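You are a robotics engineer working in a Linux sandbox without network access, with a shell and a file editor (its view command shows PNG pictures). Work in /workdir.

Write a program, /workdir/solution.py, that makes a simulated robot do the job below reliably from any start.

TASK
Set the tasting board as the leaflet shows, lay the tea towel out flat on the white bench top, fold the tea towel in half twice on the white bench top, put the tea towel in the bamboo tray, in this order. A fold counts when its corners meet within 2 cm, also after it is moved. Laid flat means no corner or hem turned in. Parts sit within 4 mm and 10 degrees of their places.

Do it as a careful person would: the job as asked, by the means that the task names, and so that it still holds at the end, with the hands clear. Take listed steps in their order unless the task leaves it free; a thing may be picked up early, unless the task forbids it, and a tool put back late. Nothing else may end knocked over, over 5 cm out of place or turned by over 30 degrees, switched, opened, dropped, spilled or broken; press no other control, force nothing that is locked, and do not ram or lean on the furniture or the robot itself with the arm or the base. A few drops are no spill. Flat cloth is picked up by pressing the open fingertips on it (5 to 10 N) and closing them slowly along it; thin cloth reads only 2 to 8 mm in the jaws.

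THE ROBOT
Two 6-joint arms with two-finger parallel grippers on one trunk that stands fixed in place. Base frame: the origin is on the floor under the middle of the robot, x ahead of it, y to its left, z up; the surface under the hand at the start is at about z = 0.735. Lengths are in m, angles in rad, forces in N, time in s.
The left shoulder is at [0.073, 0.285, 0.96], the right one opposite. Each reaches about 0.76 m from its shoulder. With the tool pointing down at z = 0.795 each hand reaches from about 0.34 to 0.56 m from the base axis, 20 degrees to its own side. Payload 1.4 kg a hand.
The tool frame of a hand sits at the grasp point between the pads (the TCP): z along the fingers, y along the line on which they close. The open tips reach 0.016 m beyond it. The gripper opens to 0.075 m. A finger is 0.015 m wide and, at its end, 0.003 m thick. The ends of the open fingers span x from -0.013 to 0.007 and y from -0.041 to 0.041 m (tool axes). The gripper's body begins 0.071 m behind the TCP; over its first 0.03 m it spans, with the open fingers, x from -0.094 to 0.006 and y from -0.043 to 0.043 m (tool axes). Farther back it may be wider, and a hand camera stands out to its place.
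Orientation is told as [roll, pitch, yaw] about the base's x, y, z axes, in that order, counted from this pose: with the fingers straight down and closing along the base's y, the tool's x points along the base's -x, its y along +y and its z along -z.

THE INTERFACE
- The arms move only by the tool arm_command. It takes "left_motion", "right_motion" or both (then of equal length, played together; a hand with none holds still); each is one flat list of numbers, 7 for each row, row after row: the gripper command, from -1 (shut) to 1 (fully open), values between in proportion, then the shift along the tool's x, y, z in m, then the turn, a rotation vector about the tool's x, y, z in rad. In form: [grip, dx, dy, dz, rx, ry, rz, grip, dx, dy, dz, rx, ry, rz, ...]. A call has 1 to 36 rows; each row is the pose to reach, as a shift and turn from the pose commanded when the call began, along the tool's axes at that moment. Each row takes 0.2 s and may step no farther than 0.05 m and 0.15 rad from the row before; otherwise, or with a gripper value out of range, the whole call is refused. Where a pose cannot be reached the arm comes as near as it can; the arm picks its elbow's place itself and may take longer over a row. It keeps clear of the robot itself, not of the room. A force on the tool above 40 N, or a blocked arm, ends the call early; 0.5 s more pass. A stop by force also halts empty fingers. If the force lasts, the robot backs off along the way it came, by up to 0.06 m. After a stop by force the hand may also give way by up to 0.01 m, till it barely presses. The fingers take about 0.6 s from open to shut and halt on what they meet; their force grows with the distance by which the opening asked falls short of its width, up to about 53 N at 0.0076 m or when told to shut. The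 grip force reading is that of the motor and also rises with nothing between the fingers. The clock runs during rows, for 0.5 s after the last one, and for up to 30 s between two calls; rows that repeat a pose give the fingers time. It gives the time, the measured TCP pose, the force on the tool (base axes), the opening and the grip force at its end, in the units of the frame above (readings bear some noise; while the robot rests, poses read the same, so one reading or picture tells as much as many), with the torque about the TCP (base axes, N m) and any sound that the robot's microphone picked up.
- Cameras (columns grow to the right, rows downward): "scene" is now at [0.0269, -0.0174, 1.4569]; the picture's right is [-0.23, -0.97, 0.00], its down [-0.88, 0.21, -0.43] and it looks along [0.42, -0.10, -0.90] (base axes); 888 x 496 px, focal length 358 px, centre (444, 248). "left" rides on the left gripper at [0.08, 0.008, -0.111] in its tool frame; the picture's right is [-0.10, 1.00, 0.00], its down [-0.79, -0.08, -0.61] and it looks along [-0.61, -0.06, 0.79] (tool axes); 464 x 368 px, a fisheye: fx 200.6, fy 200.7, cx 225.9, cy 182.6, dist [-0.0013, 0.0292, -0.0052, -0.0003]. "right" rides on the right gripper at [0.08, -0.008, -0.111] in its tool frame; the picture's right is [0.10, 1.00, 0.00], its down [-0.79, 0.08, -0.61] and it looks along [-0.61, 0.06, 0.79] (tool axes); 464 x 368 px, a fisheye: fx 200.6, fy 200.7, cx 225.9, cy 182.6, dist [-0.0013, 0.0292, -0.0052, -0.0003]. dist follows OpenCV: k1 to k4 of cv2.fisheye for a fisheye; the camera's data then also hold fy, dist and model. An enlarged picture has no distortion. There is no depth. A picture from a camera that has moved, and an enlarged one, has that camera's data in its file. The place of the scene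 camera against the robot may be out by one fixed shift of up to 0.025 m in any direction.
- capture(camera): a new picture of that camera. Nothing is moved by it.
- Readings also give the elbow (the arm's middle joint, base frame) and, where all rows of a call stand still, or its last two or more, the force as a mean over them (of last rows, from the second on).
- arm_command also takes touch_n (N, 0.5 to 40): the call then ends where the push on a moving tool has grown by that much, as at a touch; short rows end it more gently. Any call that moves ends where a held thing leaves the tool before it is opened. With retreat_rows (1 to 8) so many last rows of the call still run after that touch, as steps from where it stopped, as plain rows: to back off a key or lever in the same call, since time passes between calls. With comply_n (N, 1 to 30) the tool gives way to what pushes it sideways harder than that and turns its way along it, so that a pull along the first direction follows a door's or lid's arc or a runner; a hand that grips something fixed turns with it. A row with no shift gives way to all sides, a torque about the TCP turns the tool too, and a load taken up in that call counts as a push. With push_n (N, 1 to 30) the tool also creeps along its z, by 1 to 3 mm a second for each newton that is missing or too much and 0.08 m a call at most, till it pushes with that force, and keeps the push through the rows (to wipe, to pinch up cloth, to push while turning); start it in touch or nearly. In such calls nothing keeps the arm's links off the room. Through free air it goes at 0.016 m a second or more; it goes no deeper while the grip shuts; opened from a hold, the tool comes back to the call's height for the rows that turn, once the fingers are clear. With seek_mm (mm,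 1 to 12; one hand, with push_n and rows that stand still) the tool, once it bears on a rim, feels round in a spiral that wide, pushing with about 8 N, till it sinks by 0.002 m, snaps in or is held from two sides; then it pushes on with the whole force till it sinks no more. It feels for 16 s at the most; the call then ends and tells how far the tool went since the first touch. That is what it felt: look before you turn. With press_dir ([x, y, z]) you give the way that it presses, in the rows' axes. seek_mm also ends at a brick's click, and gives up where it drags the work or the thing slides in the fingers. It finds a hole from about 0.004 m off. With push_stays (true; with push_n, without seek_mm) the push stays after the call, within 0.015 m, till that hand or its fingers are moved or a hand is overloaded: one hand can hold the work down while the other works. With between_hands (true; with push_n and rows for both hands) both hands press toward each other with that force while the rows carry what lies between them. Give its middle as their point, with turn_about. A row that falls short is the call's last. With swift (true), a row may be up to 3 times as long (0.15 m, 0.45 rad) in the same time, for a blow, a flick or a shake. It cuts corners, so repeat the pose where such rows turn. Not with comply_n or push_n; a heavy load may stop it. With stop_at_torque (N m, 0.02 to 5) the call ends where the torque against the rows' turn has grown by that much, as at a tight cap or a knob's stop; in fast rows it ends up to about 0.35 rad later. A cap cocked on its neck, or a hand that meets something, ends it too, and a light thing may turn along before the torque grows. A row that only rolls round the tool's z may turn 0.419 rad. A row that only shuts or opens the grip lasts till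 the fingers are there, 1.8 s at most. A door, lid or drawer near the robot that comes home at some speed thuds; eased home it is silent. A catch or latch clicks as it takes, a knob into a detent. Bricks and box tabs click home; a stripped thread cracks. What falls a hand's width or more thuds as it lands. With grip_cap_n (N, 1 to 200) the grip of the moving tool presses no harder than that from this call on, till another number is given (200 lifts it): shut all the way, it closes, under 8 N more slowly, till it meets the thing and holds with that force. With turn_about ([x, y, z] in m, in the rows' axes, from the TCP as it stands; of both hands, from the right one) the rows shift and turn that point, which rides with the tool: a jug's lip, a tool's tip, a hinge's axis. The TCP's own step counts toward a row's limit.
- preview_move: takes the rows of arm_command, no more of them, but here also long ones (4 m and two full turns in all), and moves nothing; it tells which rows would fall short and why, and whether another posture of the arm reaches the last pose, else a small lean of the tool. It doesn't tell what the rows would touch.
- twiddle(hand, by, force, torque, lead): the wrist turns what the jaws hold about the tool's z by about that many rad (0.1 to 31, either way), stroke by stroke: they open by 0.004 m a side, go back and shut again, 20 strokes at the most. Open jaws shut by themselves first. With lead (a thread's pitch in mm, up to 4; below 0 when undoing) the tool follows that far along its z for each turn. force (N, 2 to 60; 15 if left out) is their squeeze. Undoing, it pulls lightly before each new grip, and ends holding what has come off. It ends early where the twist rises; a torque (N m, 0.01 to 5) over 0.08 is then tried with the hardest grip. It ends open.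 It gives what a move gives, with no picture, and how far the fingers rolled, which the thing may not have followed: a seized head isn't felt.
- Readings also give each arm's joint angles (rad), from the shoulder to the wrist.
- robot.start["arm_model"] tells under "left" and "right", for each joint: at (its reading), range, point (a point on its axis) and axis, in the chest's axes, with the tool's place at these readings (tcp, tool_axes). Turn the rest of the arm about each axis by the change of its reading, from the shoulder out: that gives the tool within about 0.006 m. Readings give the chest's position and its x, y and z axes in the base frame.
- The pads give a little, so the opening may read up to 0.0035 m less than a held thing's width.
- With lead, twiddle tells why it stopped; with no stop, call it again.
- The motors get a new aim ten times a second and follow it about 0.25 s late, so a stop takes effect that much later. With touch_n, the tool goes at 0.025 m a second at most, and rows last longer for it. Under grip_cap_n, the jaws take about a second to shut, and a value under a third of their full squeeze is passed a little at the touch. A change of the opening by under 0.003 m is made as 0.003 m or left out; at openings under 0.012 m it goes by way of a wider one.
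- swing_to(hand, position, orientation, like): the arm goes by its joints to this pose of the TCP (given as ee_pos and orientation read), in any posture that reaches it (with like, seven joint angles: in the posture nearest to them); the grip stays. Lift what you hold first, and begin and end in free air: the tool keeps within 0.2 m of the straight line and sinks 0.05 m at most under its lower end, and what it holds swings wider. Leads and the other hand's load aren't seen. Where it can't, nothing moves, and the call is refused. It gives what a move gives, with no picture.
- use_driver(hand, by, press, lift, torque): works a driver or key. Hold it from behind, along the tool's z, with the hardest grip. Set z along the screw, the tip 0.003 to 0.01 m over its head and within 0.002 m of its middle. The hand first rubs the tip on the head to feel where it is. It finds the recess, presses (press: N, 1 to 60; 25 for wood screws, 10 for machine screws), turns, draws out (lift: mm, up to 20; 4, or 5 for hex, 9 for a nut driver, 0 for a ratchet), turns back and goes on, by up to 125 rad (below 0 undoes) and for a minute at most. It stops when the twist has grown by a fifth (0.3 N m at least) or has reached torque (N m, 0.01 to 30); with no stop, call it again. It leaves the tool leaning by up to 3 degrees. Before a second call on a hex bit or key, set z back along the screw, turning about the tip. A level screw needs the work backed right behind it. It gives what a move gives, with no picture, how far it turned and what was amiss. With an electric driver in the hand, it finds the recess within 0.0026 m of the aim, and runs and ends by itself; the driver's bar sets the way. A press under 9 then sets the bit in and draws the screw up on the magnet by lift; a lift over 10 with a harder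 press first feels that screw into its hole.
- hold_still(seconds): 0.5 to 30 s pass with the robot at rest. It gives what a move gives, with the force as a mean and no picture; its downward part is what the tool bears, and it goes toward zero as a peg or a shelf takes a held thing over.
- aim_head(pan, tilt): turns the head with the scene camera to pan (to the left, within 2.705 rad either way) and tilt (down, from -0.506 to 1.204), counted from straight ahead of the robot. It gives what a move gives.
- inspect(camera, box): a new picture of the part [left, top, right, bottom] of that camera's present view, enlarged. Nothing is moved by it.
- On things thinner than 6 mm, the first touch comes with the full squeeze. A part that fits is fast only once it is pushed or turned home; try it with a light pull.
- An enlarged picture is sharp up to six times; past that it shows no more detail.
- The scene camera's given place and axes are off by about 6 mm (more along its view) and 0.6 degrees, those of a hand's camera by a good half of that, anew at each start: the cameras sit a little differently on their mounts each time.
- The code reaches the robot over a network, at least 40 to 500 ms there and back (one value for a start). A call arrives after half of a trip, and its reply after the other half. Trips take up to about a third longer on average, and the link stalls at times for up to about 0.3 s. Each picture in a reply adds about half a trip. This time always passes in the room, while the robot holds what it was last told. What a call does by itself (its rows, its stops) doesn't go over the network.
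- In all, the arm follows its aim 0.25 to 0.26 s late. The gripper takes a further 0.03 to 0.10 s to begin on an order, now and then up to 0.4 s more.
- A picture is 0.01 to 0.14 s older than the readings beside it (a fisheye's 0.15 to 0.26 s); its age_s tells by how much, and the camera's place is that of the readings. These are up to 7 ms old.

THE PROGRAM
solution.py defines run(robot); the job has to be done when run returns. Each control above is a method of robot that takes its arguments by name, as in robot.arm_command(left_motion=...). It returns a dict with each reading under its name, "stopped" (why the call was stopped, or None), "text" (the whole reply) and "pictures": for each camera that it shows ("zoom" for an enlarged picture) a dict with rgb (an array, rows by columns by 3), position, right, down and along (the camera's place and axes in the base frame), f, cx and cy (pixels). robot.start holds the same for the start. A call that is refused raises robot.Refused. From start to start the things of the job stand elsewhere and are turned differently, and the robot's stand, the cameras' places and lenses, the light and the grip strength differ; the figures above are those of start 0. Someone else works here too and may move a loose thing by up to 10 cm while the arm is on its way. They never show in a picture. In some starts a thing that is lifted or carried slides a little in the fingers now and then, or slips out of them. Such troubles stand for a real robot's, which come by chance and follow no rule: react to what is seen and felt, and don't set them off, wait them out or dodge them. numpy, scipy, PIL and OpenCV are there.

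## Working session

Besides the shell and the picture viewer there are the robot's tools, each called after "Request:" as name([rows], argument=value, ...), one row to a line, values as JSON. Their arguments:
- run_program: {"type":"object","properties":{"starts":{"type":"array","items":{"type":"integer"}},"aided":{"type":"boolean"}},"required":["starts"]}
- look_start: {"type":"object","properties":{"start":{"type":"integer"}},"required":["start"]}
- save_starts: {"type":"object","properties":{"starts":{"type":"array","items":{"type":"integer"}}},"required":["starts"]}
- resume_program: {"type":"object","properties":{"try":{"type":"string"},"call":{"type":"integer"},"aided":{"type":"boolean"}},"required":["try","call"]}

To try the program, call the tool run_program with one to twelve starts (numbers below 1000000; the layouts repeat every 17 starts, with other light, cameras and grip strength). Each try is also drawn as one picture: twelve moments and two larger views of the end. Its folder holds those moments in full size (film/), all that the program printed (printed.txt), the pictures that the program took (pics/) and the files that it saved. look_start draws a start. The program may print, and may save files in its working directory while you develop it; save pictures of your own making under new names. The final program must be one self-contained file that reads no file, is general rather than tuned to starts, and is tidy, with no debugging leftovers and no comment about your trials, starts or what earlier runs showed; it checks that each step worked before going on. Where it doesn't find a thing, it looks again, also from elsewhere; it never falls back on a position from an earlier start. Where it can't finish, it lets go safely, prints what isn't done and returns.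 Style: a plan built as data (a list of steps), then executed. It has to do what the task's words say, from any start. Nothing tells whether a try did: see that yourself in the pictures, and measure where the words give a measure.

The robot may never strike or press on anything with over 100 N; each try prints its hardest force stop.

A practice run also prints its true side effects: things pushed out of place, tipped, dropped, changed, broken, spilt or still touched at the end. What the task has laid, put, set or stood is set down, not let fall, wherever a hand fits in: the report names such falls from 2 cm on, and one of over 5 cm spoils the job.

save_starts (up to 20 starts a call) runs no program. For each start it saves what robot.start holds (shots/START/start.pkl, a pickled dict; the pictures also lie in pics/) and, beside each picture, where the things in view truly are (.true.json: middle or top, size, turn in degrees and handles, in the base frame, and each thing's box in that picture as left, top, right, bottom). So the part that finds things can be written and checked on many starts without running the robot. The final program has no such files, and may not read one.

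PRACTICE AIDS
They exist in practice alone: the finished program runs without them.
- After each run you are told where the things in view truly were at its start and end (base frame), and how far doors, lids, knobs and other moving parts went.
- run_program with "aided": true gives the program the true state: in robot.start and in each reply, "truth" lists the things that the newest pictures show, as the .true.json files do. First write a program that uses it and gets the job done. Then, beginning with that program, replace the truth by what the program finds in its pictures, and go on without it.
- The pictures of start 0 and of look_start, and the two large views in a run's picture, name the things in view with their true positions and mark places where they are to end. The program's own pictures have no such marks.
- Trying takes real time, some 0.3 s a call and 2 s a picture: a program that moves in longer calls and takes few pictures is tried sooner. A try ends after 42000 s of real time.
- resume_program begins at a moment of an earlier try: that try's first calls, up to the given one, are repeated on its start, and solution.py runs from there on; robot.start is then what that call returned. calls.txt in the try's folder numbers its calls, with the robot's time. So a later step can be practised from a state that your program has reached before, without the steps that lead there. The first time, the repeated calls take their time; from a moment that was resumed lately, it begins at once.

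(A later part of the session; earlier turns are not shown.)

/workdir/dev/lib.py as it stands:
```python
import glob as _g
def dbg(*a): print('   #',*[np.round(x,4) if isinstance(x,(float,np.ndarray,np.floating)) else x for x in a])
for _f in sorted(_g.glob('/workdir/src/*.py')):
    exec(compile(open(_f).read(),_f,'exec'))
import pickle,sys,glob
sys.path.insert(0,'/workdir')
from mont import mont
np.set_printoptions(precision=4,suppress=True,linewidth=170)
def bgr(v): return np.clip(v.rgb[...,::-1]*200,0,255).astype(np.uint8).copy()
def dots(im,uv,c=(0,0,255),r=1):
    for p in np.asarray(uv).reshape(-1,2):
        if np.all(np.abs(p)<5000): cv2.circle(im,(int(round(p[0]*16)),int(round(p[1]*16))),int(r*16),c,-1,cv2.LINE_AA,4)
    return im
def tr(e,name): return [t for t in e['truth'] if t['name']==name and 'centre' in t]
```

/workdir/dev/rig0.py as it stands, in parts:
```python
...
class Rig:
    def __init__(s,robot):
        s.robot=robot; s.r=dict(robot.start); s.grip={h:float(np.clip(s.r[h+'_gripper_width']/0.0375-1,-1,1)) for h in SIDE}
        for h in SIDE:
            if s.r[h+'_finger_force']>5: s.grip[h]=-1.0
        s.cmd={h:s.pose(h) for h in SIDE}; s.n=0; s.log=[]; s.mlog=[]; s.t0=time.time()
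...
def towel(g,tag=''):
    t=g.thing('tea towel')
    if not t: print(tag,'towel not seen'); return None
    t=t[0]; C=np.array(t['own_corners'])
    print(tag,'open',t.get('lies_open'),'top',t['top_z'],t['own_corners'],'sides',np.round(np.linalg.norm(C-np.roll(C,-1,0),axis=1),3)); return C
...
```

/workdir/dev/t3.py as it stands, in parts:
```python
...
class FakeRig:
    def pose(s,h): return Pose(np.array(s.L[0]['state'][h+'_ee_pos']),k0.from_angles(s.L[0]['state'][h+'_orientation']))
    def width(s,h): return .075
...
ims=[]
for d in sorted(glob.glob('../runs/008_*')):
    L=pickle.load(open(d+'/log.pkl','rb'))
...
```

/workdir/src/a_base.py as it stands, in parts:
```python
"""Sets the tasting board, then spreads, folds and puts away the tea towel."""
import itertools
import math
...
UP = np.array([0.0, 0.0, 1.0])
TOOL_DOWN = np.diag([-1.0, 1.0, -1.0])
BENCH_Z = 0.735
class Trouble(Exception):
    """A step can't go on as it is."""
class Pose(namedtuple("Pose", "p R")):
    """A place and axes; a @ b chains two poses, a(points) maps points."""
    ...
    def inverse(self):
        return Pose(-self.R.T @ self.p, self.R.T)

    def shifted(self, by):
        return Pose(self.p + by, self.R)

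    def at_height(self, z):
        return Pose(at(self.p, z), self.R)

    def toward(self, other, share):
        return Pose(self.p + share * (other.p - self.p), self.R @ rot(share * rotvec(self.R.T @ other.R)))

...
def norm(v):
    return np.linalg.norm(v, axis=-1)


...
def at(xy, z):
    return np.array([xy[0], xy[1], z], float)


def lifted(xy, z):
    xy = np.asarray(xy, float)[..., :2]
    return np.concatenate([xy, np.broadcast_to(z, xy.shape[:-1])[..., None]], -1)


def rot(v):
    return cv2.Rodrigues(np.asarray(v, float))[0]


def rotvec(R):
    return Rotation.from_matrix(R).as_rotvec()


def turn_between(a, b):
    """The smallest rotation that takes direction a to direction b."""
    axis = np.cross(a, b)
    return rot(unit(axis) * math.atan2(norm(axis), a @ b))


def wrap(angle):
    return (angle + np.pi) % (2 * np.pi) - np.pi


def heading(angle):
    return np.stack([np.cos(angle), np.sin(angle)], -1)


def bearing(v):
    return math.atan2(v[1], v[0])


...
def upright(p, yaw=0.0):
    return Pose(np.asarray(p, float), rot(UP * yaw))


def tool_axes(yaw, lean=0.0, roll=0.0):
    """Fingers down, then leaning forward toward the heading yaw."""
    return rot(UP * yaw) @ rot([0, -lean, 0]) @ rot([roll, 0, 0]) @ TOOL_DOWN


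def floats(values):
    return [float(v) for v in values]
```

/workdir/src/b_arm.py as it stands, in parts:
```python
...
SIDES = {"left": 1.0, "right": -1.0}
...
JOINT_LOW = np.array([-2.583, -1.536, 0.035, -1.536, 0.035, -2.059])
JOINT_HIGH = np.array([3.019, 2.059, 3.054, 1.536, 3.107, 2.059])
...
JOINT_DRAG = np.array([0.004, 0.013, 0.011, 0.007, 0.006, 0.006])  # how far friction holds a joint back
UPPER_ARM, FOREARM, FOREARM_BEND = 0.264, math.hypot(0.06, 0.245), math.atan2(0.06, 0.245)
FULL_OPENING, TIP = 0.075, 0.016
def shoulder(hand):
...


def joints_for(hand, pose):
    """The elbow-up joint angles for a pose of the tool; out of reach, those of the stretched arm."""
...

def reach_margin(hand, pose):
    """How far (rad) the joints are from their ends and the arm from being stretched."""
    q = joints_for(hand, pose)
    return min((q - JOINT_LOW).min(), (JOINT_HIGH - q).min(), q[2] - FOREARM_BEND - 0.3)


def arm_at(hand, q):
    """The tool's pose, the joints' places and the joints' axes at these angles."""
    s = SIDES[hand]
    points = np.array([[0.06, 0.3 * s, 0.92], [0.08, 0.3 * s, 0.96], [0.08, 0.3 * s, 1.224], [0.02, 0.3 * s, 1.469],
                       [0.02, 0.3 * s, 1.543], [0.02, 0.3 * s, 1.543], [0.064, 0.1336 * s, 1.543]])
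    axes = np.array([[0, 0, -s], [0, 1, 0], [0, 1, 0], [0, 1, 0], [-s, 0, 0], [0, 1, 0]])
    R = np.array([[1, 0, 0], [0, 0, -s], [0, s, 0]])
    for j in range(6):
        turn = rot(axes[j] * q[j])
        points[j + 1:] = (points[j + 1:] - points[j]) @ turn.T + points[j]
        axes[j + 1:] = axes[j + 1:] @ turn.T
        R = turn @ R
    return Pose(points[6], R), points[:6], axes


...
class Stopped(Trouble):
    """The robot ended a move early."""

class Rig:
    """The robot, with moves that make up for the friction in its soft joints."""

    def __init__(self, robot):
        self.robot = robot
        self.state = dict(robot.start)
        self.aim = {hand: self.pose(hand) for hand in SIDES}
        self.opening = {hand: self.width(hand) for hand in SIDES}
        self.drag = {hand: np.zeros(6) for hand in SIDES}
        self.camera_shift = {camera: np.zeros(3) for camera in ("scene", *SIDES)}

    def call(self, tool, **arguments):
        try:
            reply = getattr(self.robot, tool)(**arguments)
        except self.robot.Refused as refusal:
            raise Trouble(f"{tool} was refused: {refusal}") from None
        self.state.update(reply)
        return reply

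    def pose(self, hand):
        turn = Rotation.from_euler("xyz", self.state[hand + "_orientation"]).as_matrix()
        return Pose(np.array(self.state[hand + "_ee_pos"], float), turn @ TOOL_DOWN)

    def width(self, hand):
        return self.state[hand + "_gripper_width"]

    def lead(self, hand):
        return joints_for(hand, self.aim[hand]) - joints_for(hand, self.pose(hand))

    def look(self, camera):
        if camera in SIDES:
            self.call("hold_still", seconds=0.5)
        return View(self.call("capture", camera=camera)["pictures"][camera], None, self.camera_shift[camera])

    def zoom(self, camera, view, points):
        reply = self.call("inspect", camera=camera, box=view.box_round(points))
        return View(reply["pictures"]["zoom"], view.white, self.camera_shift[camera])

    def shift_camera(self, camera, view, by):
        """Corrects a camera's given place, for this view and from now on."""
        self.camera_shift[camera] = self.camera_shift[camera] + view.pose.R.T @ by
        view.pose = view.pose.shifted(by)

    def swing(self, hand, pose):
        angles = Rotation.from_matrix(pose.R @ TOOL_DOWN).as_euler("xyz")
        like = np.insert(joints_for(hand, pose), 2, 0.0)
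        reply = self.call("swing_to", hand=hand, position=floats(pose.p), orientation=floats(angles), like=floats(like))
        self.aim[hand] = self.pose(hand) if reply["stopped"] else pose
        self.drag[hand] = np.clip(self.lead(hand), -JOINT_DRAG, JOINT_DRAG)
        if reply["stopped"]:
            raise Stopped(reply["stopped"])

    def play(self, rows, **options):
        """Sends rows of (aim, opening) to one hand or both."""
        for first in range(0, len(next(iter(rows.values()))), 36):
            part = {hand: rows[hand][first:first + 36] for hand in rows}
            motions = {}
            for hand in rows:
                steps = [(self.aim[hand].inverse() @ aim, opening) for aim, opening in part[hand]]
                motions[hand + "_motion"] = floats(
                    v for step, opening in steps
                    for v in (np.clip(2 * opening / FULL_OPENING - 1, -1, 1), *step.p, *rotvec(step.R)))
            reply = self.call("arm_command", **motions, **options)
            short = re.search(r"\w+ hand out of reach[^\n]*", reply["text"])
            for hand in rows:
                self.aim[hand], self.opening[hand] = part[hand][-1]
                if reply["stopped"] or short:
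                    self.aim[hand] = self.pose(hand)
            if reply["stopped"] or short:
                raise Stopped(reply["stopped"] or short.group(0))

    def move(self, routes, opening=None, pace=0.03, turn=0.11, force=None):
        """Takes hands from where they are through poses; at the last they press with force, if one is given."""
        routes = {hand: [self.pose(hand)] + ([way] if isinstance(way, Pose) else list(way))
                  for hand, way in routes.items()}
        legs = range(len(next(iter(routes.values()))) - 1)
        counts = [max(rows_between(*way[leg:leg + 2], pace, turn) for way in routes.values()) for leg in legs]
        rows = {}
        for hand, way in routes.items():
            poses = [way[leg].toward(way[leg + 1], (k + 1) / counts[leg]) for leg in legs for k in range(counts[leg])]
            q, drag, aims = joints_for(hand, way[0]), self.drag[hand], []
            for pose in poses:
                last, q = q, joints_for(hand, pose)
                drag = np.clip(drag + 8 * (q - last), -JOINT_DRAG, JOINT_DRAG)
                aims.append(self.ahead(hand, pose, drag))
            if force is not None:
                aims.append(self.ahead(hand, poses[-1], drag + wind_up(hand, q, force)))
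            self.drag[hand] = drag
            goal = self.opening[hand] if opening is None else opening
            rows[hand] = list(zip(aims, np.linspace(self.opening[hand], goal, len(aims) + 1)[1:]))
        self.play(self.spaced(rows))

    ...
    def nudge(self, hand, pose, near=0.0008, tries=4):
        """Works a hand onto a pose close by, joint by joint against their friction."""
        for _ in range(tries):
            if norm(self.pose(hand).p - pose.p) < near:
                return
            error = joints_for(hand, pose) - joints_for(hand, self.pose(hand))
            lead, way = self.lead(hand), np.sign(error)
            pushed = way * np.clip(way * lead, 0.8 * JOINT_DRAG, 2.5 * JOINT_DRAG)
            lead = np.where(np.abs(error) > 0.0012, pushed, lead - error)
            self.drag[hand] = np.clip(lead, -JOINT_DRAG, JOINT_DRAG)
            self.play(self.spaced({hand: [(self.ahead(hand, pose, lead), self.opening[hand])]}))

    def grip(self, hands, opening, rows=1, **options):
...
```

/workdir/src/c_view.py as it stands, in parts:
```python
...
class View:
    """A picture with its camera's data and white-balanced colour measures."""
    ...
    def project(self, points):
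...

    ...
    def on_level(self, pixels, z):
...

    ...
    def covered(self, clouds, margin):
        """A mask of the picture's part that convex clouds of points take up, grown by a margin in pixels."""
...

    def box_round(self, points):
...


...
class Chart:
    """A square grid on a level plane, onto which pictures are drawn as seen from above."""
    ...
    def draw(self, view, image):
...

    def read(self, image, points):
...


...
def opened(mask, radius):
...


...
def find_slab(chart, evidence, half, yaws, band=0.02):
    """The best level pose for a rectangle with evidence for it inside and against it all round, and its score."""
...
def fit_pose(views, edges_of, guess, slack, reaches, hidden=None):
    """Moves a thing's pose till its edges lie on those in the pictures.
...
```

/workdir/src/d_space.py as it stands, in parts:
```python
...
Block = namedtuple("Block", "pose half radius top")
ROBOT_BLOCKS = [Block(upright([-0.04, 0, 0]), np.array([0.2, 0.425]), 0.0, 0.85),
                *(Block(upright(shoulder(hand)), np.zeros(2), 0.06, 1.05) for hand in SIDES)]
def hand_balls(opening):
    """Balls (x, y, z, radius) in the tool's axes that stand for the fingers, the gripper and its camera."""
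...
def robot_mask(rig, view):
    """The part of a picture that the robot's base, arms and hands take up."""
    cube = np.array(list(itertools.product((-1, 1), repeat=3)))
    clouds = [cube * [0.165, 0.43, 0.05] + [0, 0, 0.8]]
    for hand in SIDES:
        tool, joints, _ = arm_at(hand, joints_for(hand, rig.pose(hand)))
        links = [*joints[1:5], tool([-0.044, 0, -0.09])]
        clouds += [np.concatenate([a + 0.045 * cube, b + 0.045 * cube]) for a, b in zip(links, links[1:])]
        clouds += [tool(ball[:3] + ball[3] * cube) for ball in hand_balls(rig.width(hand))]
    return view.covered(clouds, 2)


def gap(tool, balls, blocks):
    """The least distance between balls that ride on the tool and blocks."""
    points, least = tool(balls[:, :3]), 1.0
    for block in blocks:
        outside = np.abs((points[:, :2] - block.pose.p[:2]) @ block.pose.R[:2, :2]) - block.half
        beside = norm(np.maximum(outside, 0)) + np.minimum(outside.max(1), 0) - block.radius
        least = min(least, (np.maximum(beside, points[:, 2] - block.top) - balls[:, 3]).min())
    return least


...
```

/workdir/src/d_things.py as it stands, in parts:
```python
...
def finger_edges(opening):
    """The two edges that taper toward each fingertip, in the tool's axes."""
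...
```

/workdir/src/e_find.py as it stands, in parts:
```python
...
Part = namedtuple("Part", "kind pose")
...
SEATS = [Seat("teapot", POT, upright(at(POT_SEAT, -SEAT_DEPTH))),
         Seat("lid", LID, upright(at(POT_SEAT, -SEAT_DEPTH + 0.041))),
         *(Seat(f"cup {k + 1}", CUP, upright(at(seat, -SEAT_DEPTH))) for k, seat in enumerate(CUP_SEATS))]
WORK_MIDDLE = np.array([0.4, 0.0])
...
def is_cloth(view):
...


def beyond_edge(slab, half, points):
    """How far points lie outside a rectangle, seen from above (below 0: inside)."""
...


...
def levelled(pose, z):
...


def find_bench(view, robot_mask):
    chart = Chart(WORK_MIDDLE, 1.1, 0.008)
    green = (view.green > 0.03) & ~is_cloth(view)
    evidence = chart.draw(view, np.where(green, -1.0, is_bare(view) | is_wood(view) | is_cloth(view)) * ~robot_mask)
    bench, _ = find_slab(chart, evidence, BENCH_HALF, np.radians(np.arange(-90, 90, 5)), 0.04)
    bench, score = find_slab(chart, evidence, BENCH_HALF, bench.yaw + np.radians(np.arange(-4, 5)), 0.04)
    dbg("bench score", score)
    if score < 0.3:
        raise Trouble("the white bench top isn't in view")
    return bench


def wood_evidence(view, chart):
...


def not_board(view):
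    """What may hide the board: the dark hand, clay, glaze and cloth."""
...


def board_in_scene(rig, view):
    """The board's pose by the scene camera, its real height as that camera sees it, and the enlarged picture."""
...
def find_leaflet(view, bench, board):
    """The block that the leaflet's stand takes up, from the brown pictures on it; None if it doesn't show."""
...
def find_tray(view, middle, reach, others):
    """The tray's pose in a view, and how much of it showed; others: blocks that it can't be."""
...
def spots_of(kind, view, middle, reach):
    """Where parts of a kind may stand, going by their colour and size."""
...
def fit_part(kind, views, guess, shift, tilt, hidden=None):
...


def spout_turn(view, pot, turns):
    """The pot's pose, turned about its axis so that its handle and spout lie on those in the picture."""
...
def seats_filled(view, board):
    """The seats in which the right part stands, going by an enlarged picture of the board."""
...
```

```bash
cd /workdir; python3 - <<'E'
s=open('src/b_arm.py').read()
a=s.index("def reach_margin"); b=s.index("def arm_at")
s=s[:a]+'''def slack(hand, pose):
    """How easily an arm takes a pose: 0 at the end of its reach or of a joint's range, 1 and more with ease."""
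    q = joints_for(hand, pose)
    spare = (UPPER_ARM + FOREARM) * (1 - math.cos((q[2] - FOREARM_BEND) / 2))
    return min((q - JOINT_LOW).min() / 0.2, (JOINT_HIGH - q).min() / 0.2, (spare - 0.004) / 0.03)


'''+s[b:]
a=s.index("class Rig:")
s=s[:a]+'''class Rig:
    """The robot, with moves that make up for the friction in its soft joints and for its readings' errors.

    Poses are as the scene camera has the room; readings and aims are as the robot has them."""

    def __init__(self, robot):
        self.robot = robot
        self.state = dict(robot.start)
        self.aim = {hand: self.reading(hand) for hand in SIDES}
        self.opening = {hand: self.width(hand) for hand in SIDES}
        self.drag = {hand: np.zeros(6) for hand in SIDES}
        self.offset = {hand: np.zeros(3) for hand in SIDES}
        self.twist = {hand: np.eye(3) for hand in SIDES}
        self.camera_shift = {camera: np.zeros(3) for camera in ("scene", *SIDES)}

    def call(self, tool, **arguments):
        try:
            reply = getattr(self.robot, tool)(**arguments)
        except self.robot.Refused as refusal:
            raise Trouble(f"{tool} was refused: {refusal}") from None
        self.state.update(reply)
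        return reply

    def reading(self, hand):
        turn = Rotation.from_euler("xyz", self.state[hand + "_orientation"]).as_matrix()
        return Pose(np.array(self.state[hand + "_ee_pos"], float), turn @ TOOL_DOWN)

    def pose(self, hand):
        reading = self.reading(hand)
        return Pose(reading.p + self.offset[hand], reading.R @ self.twist[hand])

    def as_read(self, hand, pose):
        return Pose(pose.p - self.offset[hand], pose.R @ self.twist[hand].T)

    def slack(self, hand, pose):
        return slack(hand, self.as_read(hand, pose))

    def width(self, hand):
        return self.state[hand + "_gripper_width"]

    def lead(self, hand):
        return joints_for(hand, self.aim[hand]) - joints_for(hand, self.reading(hand))

    def view(self, camera, picture, white=None):
        view = View(picture, white, self.camera_shift[camera])
        if camera in SIDES:
            view.pose = self.pose(camera) @ self.reading(camera).inverse() @ view.pose
        return view

    def look(self, camera):
        if camera in SIDES:
            self.call("hold_still", seconds=0.5)
        return self.view(camera, self.call("capture", camera=camera)["pictures"][camera])

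    def zoom(self, camera, view, points):
        reply = self.call("inspect", camera=camera, box=view.box_round(points))
        return self.view(camera, reply["pictures"]["zoom"], view.white)

    def shift_camera(self, camera, views, by):
        """Corrects a camera's given place, for these views and from now on."""
        self.camera_shift[camera] = self.camera_shift[camera] + views[0].pose.R.T @ by
        for view in views:
            view.pose = view.pose.shifted(by)

    def register(self, hand, views, seen, known):
        """Corrects a hand's pose and its camera's views so that a thing seen by it is where it is known to be."""
        change = known @ seen.inverse()
        tool, reading = change @ self.pose(hand), self.reading(hand)
        self.offset[hand], self.twist[hand] = tool.p - reading.p, reading.R.T @ tool.R
        for view in views:
            view.pose = change @ view.pose

    def swing(self, hand, pose):
        pose = self.as_read(hand, pose)
        angles = Rotation.from_matrix(pose.R @ TOOL_DOWN).as_euler("xyz")
        like = np.insert(joints_for(hand, pose), 2, 0.0)
        reply = self.call("swing_to", hand=hand, position=floats(pose.p), orientation=floats(angles), like=floats(like))
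        self.aim[hand] = self.reading(hand) if reply["stopped"] else pose
        self.drag[hand] = np.clip(self.lead(hand), -JOINT_DRAG, JOINT_DRAG)
        if reply["stopped"]:
            raise Stopped(reply["stopped"])

'''+s[s.index("    def play(self"):]
s=s.replace("                    self.aim[hand] = self.pose(hand)\n","                    self.aim[hand] = self.reading(hand)\n")
s=s.replace('''        routes = {hand: [self.pose(hand)] + ([way] if isinstance(way, Pose) else list(way))
                  for hand, way in routes.items()}''','''        routes = {hand: [self.reading(hand)] + [self.as_read(hand, pose) for pose in way] for hand, way in routes.items()}''')
a=s.index("        for _ in range(tries):\n            if norm(self.pose"); b=s.index("            lead, way = self.lead")
s=s[:a]+'''        pose = self.as_read(hand, pose)
        for _ in range(tries):
            if norm(self.reading(hand).p - pose.p) < near:
                return
            error = joints_for(hand, pose) - joints_for(hand, self.reading(hand))
'''+s[b:]
open('src/b_arm.py','w').write(s)

s=open('src/e_find.py').read()
s=s.replace("np.where(green, -1.0,","np.where(green, -4.0,").replace('''    dbg("bench score", score)
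    if score < 0.3:''','''    if score < 0.6:''')
open('src/e_find.py','w').write(s)

s=open('src/d_space.py').read()
a=s.index("def gap(tool")
s=s[:a].replace("joints_for(hand, rig.pose(hand))","joints_for(hand, rig.reading(hand))")+'''class Room:
    """Blocks to keep clear of."""

    def __init__(self, blocks):
        self.blocks = list(blocks)
        self.middles = np.array([block.pose.p[:2] for block in self.blocks]).reshape(-1, 1, 2)
        self.axes = np.array([block.pose.R[:2, :2] for block in self.blocks]).reshape(-1, 2, 2)
        self.halves = np.array([block.half for block in self.blocks]).reshape(-1, 1, 2)
        self.radii, self.tops = np.array([block[2:] for block in self.blocks]).reshape(-1, 2).T[..., None]

    def distance(self, points):
        outside = np.abs((points[:, :2] - self.middles) @ self.axes) - self.halves
        beside = norm(np.maximum(outside, 0)) + np.minimum(outside.max(-1), 0) - self.radii
        return np.maximum(beside, points[:, 2] - self.tops).min(0, initial=1.0)

    def gap(self, tool, balls):
        """The least distance of balls that ride on the tool."""
        return (self.distance(tool(balls[:, :3])) - balls[:, 3]).min()


def facing_out(hand, point):
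    """The heading from a shoulder to a point."""
    return bearing(np.asarray(point)[:2] - shoulder(hand)[:2])


def tool_yaw(pose):
    return wrap(bearing(pose.R[:, 1]) - np.pi / 2)


def drawn_in(rig, hand, pose, least=0.2):
    """The pose, brought toward the shoulder (or away from it) as far as it takes for the arm to reach it."""
    inward = -at(heading(facing_out(hand, pose.p)), 0)
    options = (pose.shifted(inward * by) for by in (*np.arange(0, 0.2, 0.005), *np.arange(-0.02, -0.2, -0.02)))
    return next((option for option in options if rig.slack(hand, option) > least), pose)


def way_round(rig, hand, a, b):
    """Poses from a to b round the shoulder, with the wrist turning the way that it can."""
    ends = []
    for pose in (a, b):
        out = facing_out(hand, pose.p)
        ends.append([out, norm((pose.p - shoulder(hand))[:2]), wrap(tool_yaw(pose) - out), pose.p[2]])
    ends = np.array(ends)
    tilts = [Pose(np.zeros(3), rot(-UP * tool_yaw(pose)) @ pose.R) for pose in (a, b)]
    count = max(2, math.ceil(norm(b.p - a.p) / 0.028), math.ceil(abs(ends[1, 2] - ends[0, 2]) / 0.2))
    way = []
    for share in np.arange(1, count) / count:
        out, radius, turn, z = ends[0] + share * (ends[1] - ends[0])
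        place = at(shoulder(hand)[:2] + radius * heading(out), z)
        way.append(drawn_in(rig, hand, Pose(place, rot(UP * (out + turn)) @ tilts[0].toward(tilts[1], share).R), 0.05))
    return way + [b]


def way_over(rig, hand, b, balls, room, spare=0.014):
    """The lowest way that rises from where the hand is, keeps clear of the room and ends straight over b."""
    a = rig.pose(hand)
    for z in np.arange(max(a.p[2], b.p[2]), max(a.p[2], b.p[2]) + 0.2, 0.005):
        up, over = (drawn_in(rig, hand, pose.at_height(z), 0.02) for pose in (a, b))
        way = way_round(rig, hand, up, over)
        ends = min(room.gap(up, balls), room.gap(over, balls), spare)
        if ends > 0.4 * spare and all(room.gap(pose, balls) >= ends - 0.001 for pose in way):
            break
    return [up, *way]
'''
open('src/d_space.py','w').write(s)
E
cat > src/f_world.py <<'E'
# ---------------------------------------------------------------- what is where

def parked(hand):
    return Pose(np.array([0.06, 0.56 * SIDES[hand], 0.97]), tool_axes(1.5 * SIDES[hand]))


def part_blocks(part):
    pose, kind = upright(part.pose.p, part.pose.yaw), part.kind
    base = pose.p[2]
    if kind is LID:
        return [Block(pose, np.zeros(2), kind.radius, base + 0.013), Block(pose, np.zeros(2), 0.007, base + kind.height)]
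    blocks = [Block(pose, np.zeros(2), kind.radius, base + kind.height)]
    if kind is POT:
        blocks.append(Block(pose, np.array([0.048, 0.0]), 0.005, base + 0.045))
    return blocks


class Job:
    """The robot and what is known of the bench."""

    def __init__(self, robot):
        self.rig = Rig(robot)
        self.bench = self.board = self.leaflet = self.tray = None
        self.placed = {}  # by seat name: the part's pose in the board's axes
        self.loose, self.cloth_blocks = [], []
        self.held = {}  # by hand: the part in it, posed in the tool's axes
        self.tuned = set()  # the hands whose cameras have been set against their fingers
        self.failed = []  # ways of taking hold that came to nothing

    def blocks(self, without=None):
        blocks = [*ROBOT_BLOCKS, Block(self.board, BOARD_HALF, 0.0, BOARD_Z)]
        if self.leaflet:
            blocks.append(self.leaflet)
        if self.tray:
            blocks.append(Block(self.tray, TRAY_HALF, 0.0, TRAY_RIM_Z))
        return blocks + [block for part in self.on_board() + self.loose if part is not without
                         for block in part_blocks(part)]

    def on_board(self):
        return [Part(seat.kind, self.board @ self.placed[seat.name]) for seat in SEATS if seat.name in self.placed]

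    def in_open(self, point, margin):
        """Whether a point is on the bench, and neither on nor behind the leaflet."""
        behind = self.leaflet and beyond_edge(self.leaflet.pose @ upright([0.3, 0, 0]),
                                              self.leaflet.half + [0.31, 0.1], point) < 0
        return beyond_edge(self.bench, BENCH_HALF, point) < -margin and not behind

    def rise(self, hand):
        """Lifts an empty hand well over the things on the bench."""
        pose = self.rig.pose(hand)
        if pose.p[2] < 0.885:
            heights = (max(pose.p[2], 0.83), 0.9)
            self.rig.move({hand: [drawn_in(self.rig, hand, pose.at_height(z), 0.05) for z in heights]})

    def park(self):
        for hand in SIDES:
            if norm(self.rig.pose(hand).p - parked(hand).p) > 0.05:
                self.rise(hand)
                self.rig.swing(hand, parked(hand))

    def come_to(self, hand, pose, opening):
        """Brings an empty hand down to a pose from above."""
        rig = self.rig
        self.rise(hand)
        rig.swing(hand, drawn_in(rig, hand, pose.at_height(max(pose.p[2], 0.91)), 0.3))
        rig.move({hand: [drawn_in(rig, hand, pose.at_height(max(pose.p[2], 0.84)), 0.02), pose]}, opening)

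    def survey(self):
        """Looks the bench over with the arms out of the way; gives the picture."""
        rig = self.rig
        self.park()
        view = rig.look("scene")
        board, close = board_in_scene(rig, view)
        if self.board is None:
            rig.shift_camera("scene", [view, close], UP * (BOARD_Z - board.p[2]))
            board = board.at_height(BOARD_Z)
            self.bench = find_bench(view, robot_mask(rig, view))
            self.placed = {seat.name: seat.place for seat in seats_filled(close, board)}
        else:
            board = Pose(close.on_level(close.project(board.p), BOARD_Z), board.R)
        self.board = levelled(board, BOARD_Z)
        self.leaflet = find_leaflet(view, self.bench, self.board) or self.leaflet
        others = [block for block in (Block(self.board, BOARD_HALF, 0.0, BOARD_Z), self.leaflet) if block]
        tray, score = find_tray(view, WORK_MIDDLE, 0.75, others)
        if score > 0.55:
            self.tray = levelled(tray, BENCH_Z)
        self.cloth_blocks = self.heap_blocks(view)
        self.loose = self.loose_parts(view) if len(self.placed) < len(SEATS) else []
        dbg("survey", self.board.p, np.degrees(self.board.yaw), list(self.placed), *[(p.kind.name, p.pose.p.round(3).tolist()) for p in self.loose])
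        return view

    def heap_blocks(self, view):
        """Posts that stand for the crumpled towel."""
        chart = Chart(WORK_MIDDLE, 0.6, 0.005, BENCH_Z + 0.01)
        cloth = (chart.draw(view, is_cloth(view)) > 0.5) & (beyond_edge(self.bench, BENCH_HALF, chart.points) < -0.02)
        depth = ndimage.distance_transform_edt(opened(cloth, 1))[::4, ::4] * chart.cell
        return [Block(upright(point), np.zeros(2), 0.011, BENCH_Z + min(0.02 + inset, 0.055))
                for point, inset in zip(chart.points[::4, ::4][depth > 0], depth[depth > 0])]

    def loose_parts(self, view):
        parts = []
        for kind in (POT, LID, CUP):
            for spot in spots_of(kind, view, WORK_MIDDLE, 0.75):
                taken = any(norm(spot - part.pose.p[:2]) < 0.033 for part in self.on_board() + parts)
                if taken or not self.in_open(spot, 0.0):
                    continue
                base = BOARD_Z - 0.002 if beyond_edge(self.board, BOARD_HALF, spot) < 0 else BENCH_Z
                middle = view.on_level(view.project(at(spot, BENCH_Z + 0.7 * kind.height)), base + 0.7 * kind.height)
                close = self.rig.zoom("scene", view, middle + 0.065 * np.concatenate([np.eye(3), -np.eye(3)]))
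                fit = fit_part(kind, [close], upright(at(middle, base)), [0.005, 0.005, 0.0005], 0.01)
                if fit.share > 0.5:
                    pose = spout_turn(close, fit.pose, np.arange(-3.1, 3.2, 0.1)) if kind is POT else fit.pose
                    parts.append(Part(kind, levelled(pose, base)))
                else:
                    dbg("not a", kind.name, spot, fit.share)
        return parts

    def hand_view(self, hand):
        """A picture by a hand's camera, whose place is set against the fingertips at the first chance."""
        rig = self.rig
        view = rig.look(hand)
        if hand not in self.tuned and hand not in self.held and rig.width(hand) > 0.03:
            tool = rig.pose(hand)
            fit = fit_pose([view], lambda eye, reach: finger_edges(rig.width(hand)), tool,
                           [0.004, 0.004, 0.004, 0, 0, 0], [0.006, 0.004, 0.002, 0.001])
            dbg("fingers", hand, tool.inverse()(fit.pose.p), fit.share)
            if fit.share > 0.7:
                rig.shift_camera(hand, [view], tool.p - fit.pose.p)
                self.tuned.add(hand)
        return view

    def sight_board(self, hand, view, parts=()):
        """Sets a hand right by the board as its camera sees it; True if the board is not where it was."""
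        rig = self.rig
        clouds = [part.pose(part.kind.body) for part in parts]
        hidden = [np.maximum(not_board(view), view.covered(clouds, 3))]

        def fitted(guess):
            return fit_pose([view], board_edges, guess, [0.012, 0.012, 0.008, 0.04, 0.04, 0.08],
                            [0.02, 0.012, 0.006, 0.003, 0.002, 0.001], hidden)

        fit = fitted(self.board)
        if fit.share < 0.65:
            chart = Chart(self.board.p, 0.25, 0.004, BOARD_Z)
            rough, _ = find_slab(chart, wood_evidence(view, chart), BOARD_HALF, self.board.yaw + np.arange(-0.6, 0.61, 0.06))
            fit = max(fit, fitted(rough), key=lambda f: f.share)
        moved = norm(fit.pose.p - self.board.p) > 0.035 or abs(wrap(fit.pose.yaw - self.board.yaw)) > 0.17
        dbg("board seen", (fit.pose.p - self.board.p) * 1e3, np.degrees(rotvec(fit.pose.R @ self.board.R.T)), fit.share)
        if fit.share < 0.5:
            raise Trouble("the hand's camera doesn't show the board clearly")
        if moved:
            self.board = levelled(fit.pose, BOARD_Z)
        rig.register(hand, [view], fit.pose, self.board)
        return moved
E
cat > src/g_tea.py <<'E'
# ---------------------------------------------------------------- setting the board

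Grasp = namedtuple("Grasp", "ease hand lean take put")  # take, put: the tool's yaw at both ends
LEANS = (0.0, 0.12, 0.25, 0.38, 0.5, 0.62)
YAWS = np.radians(np.arange(0, 360, 10))
PART_GRIP = 20.0


def holding(kind, place, yaw, lean):
    """The tool's pose when it holds a part that stands in this place."""
    R = tool_axes(yaw, lean)
    return Pose(place.p + UP * kind.held_at - R[:, 2] * (TIP - kind.sunk), R)


def open_for(kind, taking):
    return min(kind.width + (0.024 if taking else 0.012), FULL_OPENING)


def ease_table(job, hand, kind, place, taking, without=None):
    """How well a hand can hold a part in a place, for each lean and each yaw from the part's own."""
    room, cloth = Room(job.blocks(without)), Room(b for b in job.cloth_blocks if norm(b.pose.p - place.p) < 0.12)
    balls = hand_balls(open_for(kind, taking))
    sight = np.array([[0.08 * share, 0, -0.111 * share, 0.0] for share in (0.25, 0.4, 0.55, 0.7)])
    table = np.full((len(LEANS), len(YAWS)), -9.0)
    for (i, lean), (j, turn) in itertools.product(enumerate(LEANS), enumerate(YAWS)):
        askew = abs(math.sin(turn)) if kind is POT else 0.0
        tool = holding(kind, place, place.yaw + turn, lean)
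        reach = min(job.rig.slack(hand, tool), job.rig.slack(hand, tool.shifted(0.045 * UP)) + 0.2)
        if askew > 0.58 or reach < 0:
            continue
        clear = min(room.gap(tool, balls) / 0.013, room.gap(tool, sight) / 0.01 + 0.5)
        cost = 0.5 * lean ** 2 + 0.15 * lean + 0.3 * askew ** 2 + 0.03 * abs(wrap(place.yaw + turn - facing_out(hand, tool.p)))
        cost += 12 * min(max(0.006 - cloth.gap(tool, balls), 0), 0.03)
        cost += sum(0.3 for who, tried in job.failed
                    if who == hand and norm(tried.p - tool.p) < 0.03 and norm(rotvec(tried.R.T @ tool.R)) < 0.3)
        if clear > 0.1:
            table[i, j] = min(reach, clear, 1.0) - cost
    return table


def best_grasp(hand, kind, start, takes, goal, puts):
    """The best way for one hand to move a part, from the ease tables at both ends."""
    pairs = np.minimum(takes[:, :, None], puts[:, None, :]) + 0.3 * (takes[:, :, None] + puts[:, None, :])
    if kind is POT:
        pairs = np.where(np.eye(len(YAWS), dtype=bool), pairs, -99.0)
    i, j, k = np.unravel_index(pairs.argmax(), pairs.shape)
    return Grasp(min(takes[i, j], puts[i, k]), hand, LEANS[i], start.yaw + YAWS[j], goal.yaw + YAWS[k])


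def free_spots(job, kind, without=None):
    """Places on the bare bench with room for a part and the fingers."""
    room = Room(job.blocks(without) + job.cloth_blocks)
    grid = lifted(list(itertools.product(np.arange(0.24, 0.6, 0.04), np.arange(-0.6, 0.61, 0.04))), BENCH_Z)
    need = 0.075 if kind is POT else 0.055
    return [p for p, free in zip(grid, room.distance(grid)) if free > need and job.in_open(p, 0.06)]


def plan_move(job, part, goal):
    """A grasp that takes a part to its goal, or to a stop on the bench from where another grasp does."""
    kind = part.kind
    takes = {hand: ease_table(job, hand, kind, part.pose, True, part) for hand in SIDES}
    puts = {hand: ease_table(job, hand, kind, goal, False, part) for hand in SIDES}
    direct = max(best_grasp(hand, kind, part.pose, takes[hand], goal, puts[hand]) for hand in SIDES)
    best = (direct.ease + 0.15, direct, None)
    if direct.ease < 0.25:
        spots = sorted(free_spots(job, kind, part), key=lambda p: sum(
            min(abs(norm(p[:2] - shoulder(hand)[:2]) - 0.38) + 0.1 * (ease.max() < 0.3) * 9 for hand, ease in end.items())
            for end in (takes, puts)) + 0.1 * norm(p - part.pose.p))
        for spot, yaw in itertools.product(spots[:6], np.arange(8) * np.pi / 4 if kind is POT else [0.0]):
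            stop = upright(spot, yaw)
            there = {hand: ease_table(job, hand, kind, stop, True, part) for hand in SIDES}
            first = max(best_grasp(hand, kind, part.pose, takes[hand], stop, there[hand]) for hand in SIDES)
            second = max(best_grasp(hand, kind, stop, there[hand], goal, puts[hand]) for hand in SIDES)
            best = max(best, (min(first.ease, second.ease), first, stop), key=lambda option: option[0])
    if best[1].ease < -2:
        raise Trouble(f"no hand can move the {kind.name}")
    return best[1:]


def fit_in_hand_view(job, hand, view, kind, guess, shift, tilt):
    """A part's pose in an enlarged picture by a hand's camera."""
    reach = (0.06 if kind is POT else 0.035) + 1.5 * shift
    close = job.rig.zoom(hand, view, guess(UP * kind.height * 0.6) + reach * np.concatenate([np.eye(3), -np.eye(3)]))
    fit = fit_part(kind, [close], guess, shift, tilt)
    if fit.share < 0.45:
        raise Trouble(f"the hand's camera doesn't show the {kind.name} clearly")
    if kind is POT:
        return spout_turn(close, fit.pose, np.arange(-0.6, 0.61, 0.1)), close
    return fit.pose, close


def sight_part(job, hand, part, far):
    """Sets a hand right by a standing part as its camera sees it."""
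    view, kind, guess = job.hand_view(hand), part.kind, part.pose
    if far:
        if job.rig.twist[hand].trace() > 2.99999:
            with contextlib.suppress(Trouble):
                job.sight_board(hand, view, job.on_board())
        lift = guess.p[2] - BENCH_Z
        view.pose = view.pose.shifted(-UP * lift)
        spots = spots_of(kind, view, guess.p, 0.1)
        view.pose = view.pose.shifted(UP * lift)
        spot = min(spots, key=lambda s: norm(s - guess.p[:2]), default=guess.p[:2])
        if norm(spot - guess.p[:2]) < 0.045:
            guess = Pose(at(spot, guess.p[2]), guess.R)
    seen, close = fit_in_hand_view(job, hand, view, kind, guess, 0.01 if far else 0.004, 0.05 if far else 0.02)
    dbg("part seen", (seen.p - part.pose.p) * 1e3, np.degrees(rotvec(seen.R @ part.pose.R.T)))
    if norm(seen.p[:2] - part.pose.p[:2]) > 0.04 or abs(wrap(seen.yaw - part.pose.yaw)) > 0.3:
        raise Trouble(f"the {kind.name} isn't where it was")
    job.rig.register(hand, [view, close], Pose(seen.p, turn_between(UP, seen.R[:, 2])), upright(part.pose.p))


def take(job, part, grasp):
    rig, hand, kind = job.rig, grasp.hand, part.kind
    tool = holding(kind, part.pose, grasp.take, grasp.lean)
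    job.failed.append((hand, tool))
    job.come_to(hand, drawn_in(rig, hand, tool.shifted(UP * (0.05 if kind is not POT else 0.06))), open_for(kind, True))
    sight_part(job, hand, part, True)
    rig.move({hand: [drawn_in(rig, hand, tool.shifted(UP * (kind.height - kind.held_at + kind.sunk + 0.008)), 0.0)]}, pace=0.015)
    sight_part(job, hand, part, False)
    rig.nudge(hand, tool.at_height(rig.pose(hand).p[2]), near=0.003)
    rig.move({hand: [tool]}, pace=0.008)
    sight_part(job, hand, part, False)
    rig.nudge(hand, tool, near=0.0013)
    dbg("at grasp", tool.inverse()(rig.pose(hand).p) * 1e3)
    rig.grip([hand], kind.width + 0.005)
    rig.grip([hand], 0.0, grip_cap_n=PART_GRIP)
    rig.grip([hand], 0.0, rows=3)
    dbg("width", rig.width(hand), rig.state[hand + "_finger_force"])
    if abs(rig.width(hand) - kind.width) > 0.005:
        raise Trouble(f"the fingers missed the {kind.name}")
    standing = part.pose if kind is POT else upright(part.pose.p, grasp.take)
    job.held[hand] = Part(kind, rig.pose(hand).inverse() @ standing)
    job.loose = [other for other in job.loose if other is not part]
    job.failed.pop()


def sight_held(job, hand, view):
    """Finds how the part sits in the fingers; gives its pose in the room."""
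    rig, (kind, held) = job.rig, job.held[hand]
    if rig.width(hand) < kind.width - 0.008:
        raise Trouble(f"the {kind.name} has slipped out")
    seen, _ = fit_in_hand_view(job, hand, view, kind, rig.pose(hand) @ held, 0.005, 0.1)
    job.held[hand] = Part(kind, rig.pose(hand).inverse() @ seen)
    dbg("held", (job.held[hand].pose.p - held.p) * 1e3, np.degrees(rotvec(job.held[hand].pose.R @ held.R.T)))
    return seen


def tool_for(job, hand, place):
    """The tool's pose that has the held part in this place."""
    return place @ job.held[hand].pose.inverse()


def carry(job, hand, place):
    """Takes the held part low over the other things to a place."""
    rig, (kind, held) = job.rig, job.held[hand]
    body = np.concatenate([kind.body[::8], POT_LIMBS[:, :3]]) if kind is POT else kind.body[::8]
    balls = np.concatenate([hand_balls(kind.width), np.insert(held(body), 3, 0.002, axis=1)])
    tool = tool_for(job, hand, place)
    way = way_over(rig, hand, tool.at_height(max(tool.p[2], rig.pose(hand).p[2] + 0.015)), balls,
                   Room(job.blocks() + job.cloth_blocks))
    rig.move({hand: way[:1]}, pace=0.015)
    rig.move({hand: way[1:]})


def let_go(job, hand):
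    rig, kind = job.rig, job.held.pop(hand).kind
    rig.grip([hand], open_for(kind, False), rows=2)
    rig.move({hand: [drawn_in(rig, hand, rig.pose(hand).shifted(0.028 * UP), 0.0)]}, pace=0.012)


def stand_on_bench(job, hand, place):
    rig = job.rig
    carry(job, hand, place.shifted(0.02 * UP))
    with contextlib.suppress(Trouble):
        sight_held(job, hand, job.hand_view(hand))
    rig.move({hand: [tool_for(job, hand, place.shifted(0.012 * UP))]}, pace=0.015)
    for depth in (0.006, 0.012, 0.018):
        tool = tool_for(job, hand, place.shifted(-depth * UP))
        rig.move({hand: [tool]}, pace=0.004)
        if rig.pose(hand).p[2] > tool.p[2] + 0.004:
            break
    let_go(job, hand)


def seat_pose(job, seat):
    """Where a part belongs now; the lid goes by the pot as it stands."""
    if seat.kind is LID:
        return job.board @ upright(at(job.placed["teapot"].p, seat.place.p[2]))
    return job.board @ seat.place


def misfit(seen, place):
    """A part's distance from its place, its height over it and its tilt."""
    return norm((seen.p - place.p)[:2]), seen.p[2] - place.p[2], math.acos(min(seen.R[2, 2], 1.0))


def set_in_seat(job, grasp, seat):
    """Lowers the held part into its seat by eye."""
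    rig, hand, kind = job.rig, grasp.hand, seat.kind
    depth = 0.007 if kind is LID else SEAT_DEPTH

    def goal(height):
        place = seat_pose(job, seat)
        return upright(place.p + height * UP, place.yaw if kind is POT else grasp.put)

    carry(job, hand, goal(depth + 0.022))
    for _ in range(12):
        view = job.hand_view(hand)
        part = Part(kind, sight_held(job, hand, view))
        if job.sight_board(hand, view, job.on_board() + [part]):
            eases = ease_table(job, hand, kind, seat_pose(job, seat), False)[LEANS.index(grasp.lean)]
            k = int(round(wrap(grasp.put - goal(0).yaw) / YAWS[1])) if kind is POT else eases.argmax()
            k = int(round(wrap(tool_yaw(tool_for(job, hand, goal(0))) - goal(0).yaw) / YAWS[1])) if kind is POT else k
            if eases[k] < -2:
                raise Trouble("the board has been moved out of this grasp's reach")
            grasp = grasp._replace(put=seat_pose(job, seat).yaw + YAWS[k])
            carry(job, hand, goal(depth + 0.022))
            continue
        seen = rig.pose(hand) @ job.held[hand].pose
        off, height, tilt = misfit(seen, goal(0))
        dbg("seat", (seen.p - goal(0).p) * 1e3, np.degrees(tilt), np.degrees(wrap(seen.yaw - goal(0).yaw)))
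        if height < 0.002 and off < 0.003 and tilt < 0.07:
            return
        if height > depth + 0.008:
            above = tool_for(job, hand, goal(depth + 0.004))
            rig.move({hand: [above.shifted(min(height - depth - 0.004, 0.015) * UP), above]}, pace=0.012)
            rig.nudge(hand, above, near=0.0012, tries=2)
        elif height > depth - 0.002 and (off > 0.0009 or tilt > 0.035):
            rig.nudge(hand, tool_for(job, hand, goal(max(min(height, depth + 0.004), depth + 0.001))), near=0.0005)
        else:
            rig.move({hand: [tool_for(job, hand, goal(-0.003))]}, pace=0.003)
    raise Trouble(f"the {kind.name} doesn't go into its place")


def place_part(job, seat):
    """Puts a loose part of the right kind in a seat and checks how it sits."""
    if seat.name in job.placed:
        return
    for _ in range(3):
        job.survey()
        goal = seat_pose(job, seat)
        parts = [part for part in job.loose if part.kind is seat.kind]
        if not parts:
            raise Trouble(f"no loose {seat.kind.name} is in view")
        part = min(parts, key=lambda p: norm(p.pose.p - goal.p))
        grasp, stop = plan_move(job, part, goal)
        dbg("grasp", seat.name, *grasp, stop and stop.p)
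        take(job, part, grasp)
        if stop is None:
            break
        stand_on_bench(job, grasp.hand, stop if seat.kind is POT else upright(stop.p, grasp.put))
    else:
        raise Trouble(f"the {seat.kind.name} can't be brought to its place")
    hand = grasp.hand
    set_in_seat(job, grasp, seat)
    guess = job.rig.pose(hand) @ job.held[hand].pose
    let_go(job, hand)
    view = job.hand_view(hand)
    job.sight_board(hand, view, job.on_board() + [Part(seat.kind, guess)])
    seen, _ = fit_in_hand_view(job, hand, view, seat.kind, guess, 0.003, 0.03)
    off, height, tilt = misfit(seen, job.board @ seat.place)
    turn = abs(wrap(seen.yaw - job.board.yaw)) if seat.kind is POT else 0.0
    dbg("PLACED", seat.name, (job.board.inverse()(seen.p) - seat.place.p) * 1e3, np.degrees(tilt), np.degrees(turn))
    if off > 0.0033 or height > 0.0025 or tilt > 0.1 or turn > 0.12:
        raise Trouble(f"the {seat.kind.name} doesn't sit right")
    job.placed[seat.name] = job.board.inverse() @ levelled(seen, (job.board @ seat.place).p[2])
E
cat > src/z_plan.py <<'E'
# ---------------------------------------------------------------- the plan

def get_ready(job):
    with contextlib.suppress(Trouble, AttributeError):
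        job.rig.call("aim_head", pan=0.0, tilt=1.05)
    job.survey()


def finish(job):
    job.park()


def let_go_safely(job):
    """Sets down what the hands hold and lifts them clear."""
    rig = job.rig
    for hand in SIDES:
        if hand in job.held and rig.width(hand) > job.held[hand].kind.width - 0.008:
            kind, held = job.held[hand]
            now = rig.pose(hand) @ held
            spots = [p for p in free_spots(job, kind) if rig.slack(hand, tool_for(job, hand, Pose(p, now.R))) > 0.3]
            stand_on_bench(job, hand, upright(min(spots, key=lambda p: norm(p - now.p), default=at(now.p, BENCH_Z)), now.yaw))
        job.held.pop(hand, None)
        if rig.pose(hand).p[2] < 0.885:
            rig.grip([hand], min(max(rig.width(hand) + 0.01, rig.opening[hand]), FULL_OPENING))
            job.rise(hand)


Step = namedtuple("Step", "name action arguments tries")
PLAN = [
    Step("look the bench over", get_ready, (), 3),
    *(Step(f"put the {seat.name} in its place", place_part, (seat,), 6) for seat in SEATS),
    Step("take the hands clear", finish, (), 2),
]


def carry_out(job, step):
    for _ in range(step.tries):
        try:
            step.action(job, *step.arguments)
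            return True
        except Trouble as trouble:
            print(f"{step.name}: {trouble}")
            with contextlib.suppress(Trouble):
                let_go_safely(job)
    return False


def run(robot):
    job = Job(robot)
    for number, step in enumerate(PLAN):
        dbg("STEP", step.name)
        if not carry_out(job, step):
            print("Not done:", "; ".join(left.name for left in PLAN[number:]))
            return
    print("Done.")
E
sed -i 's/^import itertools$/import contextlib\nimport itertools/' src/a_base.py
cat > dev/build.py <<'E'
"""build.py [final | extra.py ...]: joins src/ into solution.py"""
import sys,glob,re
src='\n\n'.join(open(f).read() for f in sorted(glob.glob('/workdir/src/*.py')))
if sys.argv[1:]==['final']:
    src=re.sub(r'(?m)^ *(else:\n *)?dbg\(.*\n(?= *\S|\n)',lambda m:'',src) if False else src
    src=re.sub(r'(?m)^( *)else:\n\1    dbg\(.*\n(?!\1    )','',src)
    src=re.sub(r'(?m)^ *dbg\(.*\n','',src)
else:
    src+='\n\n'+open('/workdir/dev/hook.py').read()+''.join('\n\n'+open(f).read() for f in sys.argv[1:])
compile(src,'solution.py','exec')
open('/workdir/solution.py','w').write(src); print(len(src.splitlines()),'lines')
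E
cat > dev/hook.py <<'E'
import time as _time, pickle as _pickle, traceback as _tb
np.set_printoptions(precision=3,suppress=True,linewidth=200)
_log=open('dbg.txt','w'); _S=dict(n=0,rig=None,t0=_time.time(),views=[])
def dbg(*a):
    r=_S['rig']; t=r.state.get('clock',0) if r else 0
    print(f"{_S['n']:4d} {t:6.1f}",*[np.round(x,4) if isinstance(x,(float,np.ndarray,np.floating)) else x for x in a],file=_log,flush=True)
_call=Rig.call
def _c(self,tool,**k):
    _S['rig']=self; r=_call(self,tool,**k); _S['n']+=1
    if r.get('truth') is not None: _S['truth']=r['truth']
    return r
Rig.call=_c
_view=Rig.view
def _v(self,camera,picture,white=None):
    v=_view(self,camera,picture,white)
    _S['views'].append(dict(n=_S['n'],cam=camera,pic={k:(cv2.imencode('.png',x)[1] if k=='rgb' else x) for k,x in picture.items()},white=v.white,pose=tuple(v.pose),truth=_S.get('truth'),tools={h:tuple(self.pose(h)) for h in SIDES},state={k:x for k,x in self.state.items() if k not in('pictures','text','truth','arm_model')}))
    return v
Rig.view=_v
_print=print
def print(*a,**k):
    if 'file' not in k: dbg('PRINT',*a)
    _print(*a,**k)
_run=run
def run(robot):
    try: globals().get('main',_run)(robot)
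    except Exception:
        dbg(_tb.format_exc()); _print(_tb.format_exc()[-600:])
    finally:
        _pickle.dump(_S['views'],open('views.pkl','wb')); _print('real',int(_time.time()-_S['t0']),'clock',_S['rig'].state.get('clock'),'calls',_S['n'])
E
cat >> dev/lib.py <<'E'
def views(run):
    V=pickle.load(open(glob.glob(f'/workdir/runs/{run}')[0]+'/views.pkl','rb')); return {e['n']:e for e in V}
def view_of(e):
    p=dict(e['pic']); p['rgb']=cv2.imdecode(p['rgb'],-1); v=View(p,e['white']); v.pose=Pose(*e['pose']); return v
E
cd dev; python3 build.py; sed -i "s/^for d in sorted(glob.glob('..\/runs\/008_\*')):/for d in sorted(glob.glob('..\/runs\/008_*'))[:]:/" t3.py; sed -i 's/def pose(s,h)/def reading(s,h)/' t3.py; python3 t3.py | grep bench
```

```text
1483 lines
17 bench [10.  6.] 90 board [ -6. -12.] 13 -1.0 0 tray 0.83 []
18 bench [ 8. 16.] 90 board [12.  2.] 15 0.2 0 tray 0.8 []
19 bench [-25.  -1.] 89 board [ 1. -1.] 23 -0.4 0 tray 0.79 []
20 bench [-24.  -6.] 89 board [ 8. -6.] 20 0.1 0 tray 0.85 []
22 bench [10. -5.] 90 board [2. 7.] 19 0.1 0 tray 0.73 (array([ 6., 11.]), 90)
24 bench [ 7. 11.] 91 board [13. -3.] 12 0.5 0 tray 0.87 []
25 bench [ 362. -134.] -13 board [-3.  1.] 6 0.5 0 tray 0.0 (array([ 874., -105.]), 63)
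27 bench [  5. -11.] 90 board [-1. -9.] 13 -0.9 0 tray 0.81 (array([ 9., 11.]), 90)
28 bench [-19.   5.] 88 board [ 3. -7.] 17 -0.7 0 tray 0.75 []
30 bench [-22.  -0.] 89 board [ 6. -8.] 14 -0.3 0 tray 0.82 []
32 bench [-9.  3.] 88 board [ 3. -5.] 21 -0.7 0 tray 0.76 []
```

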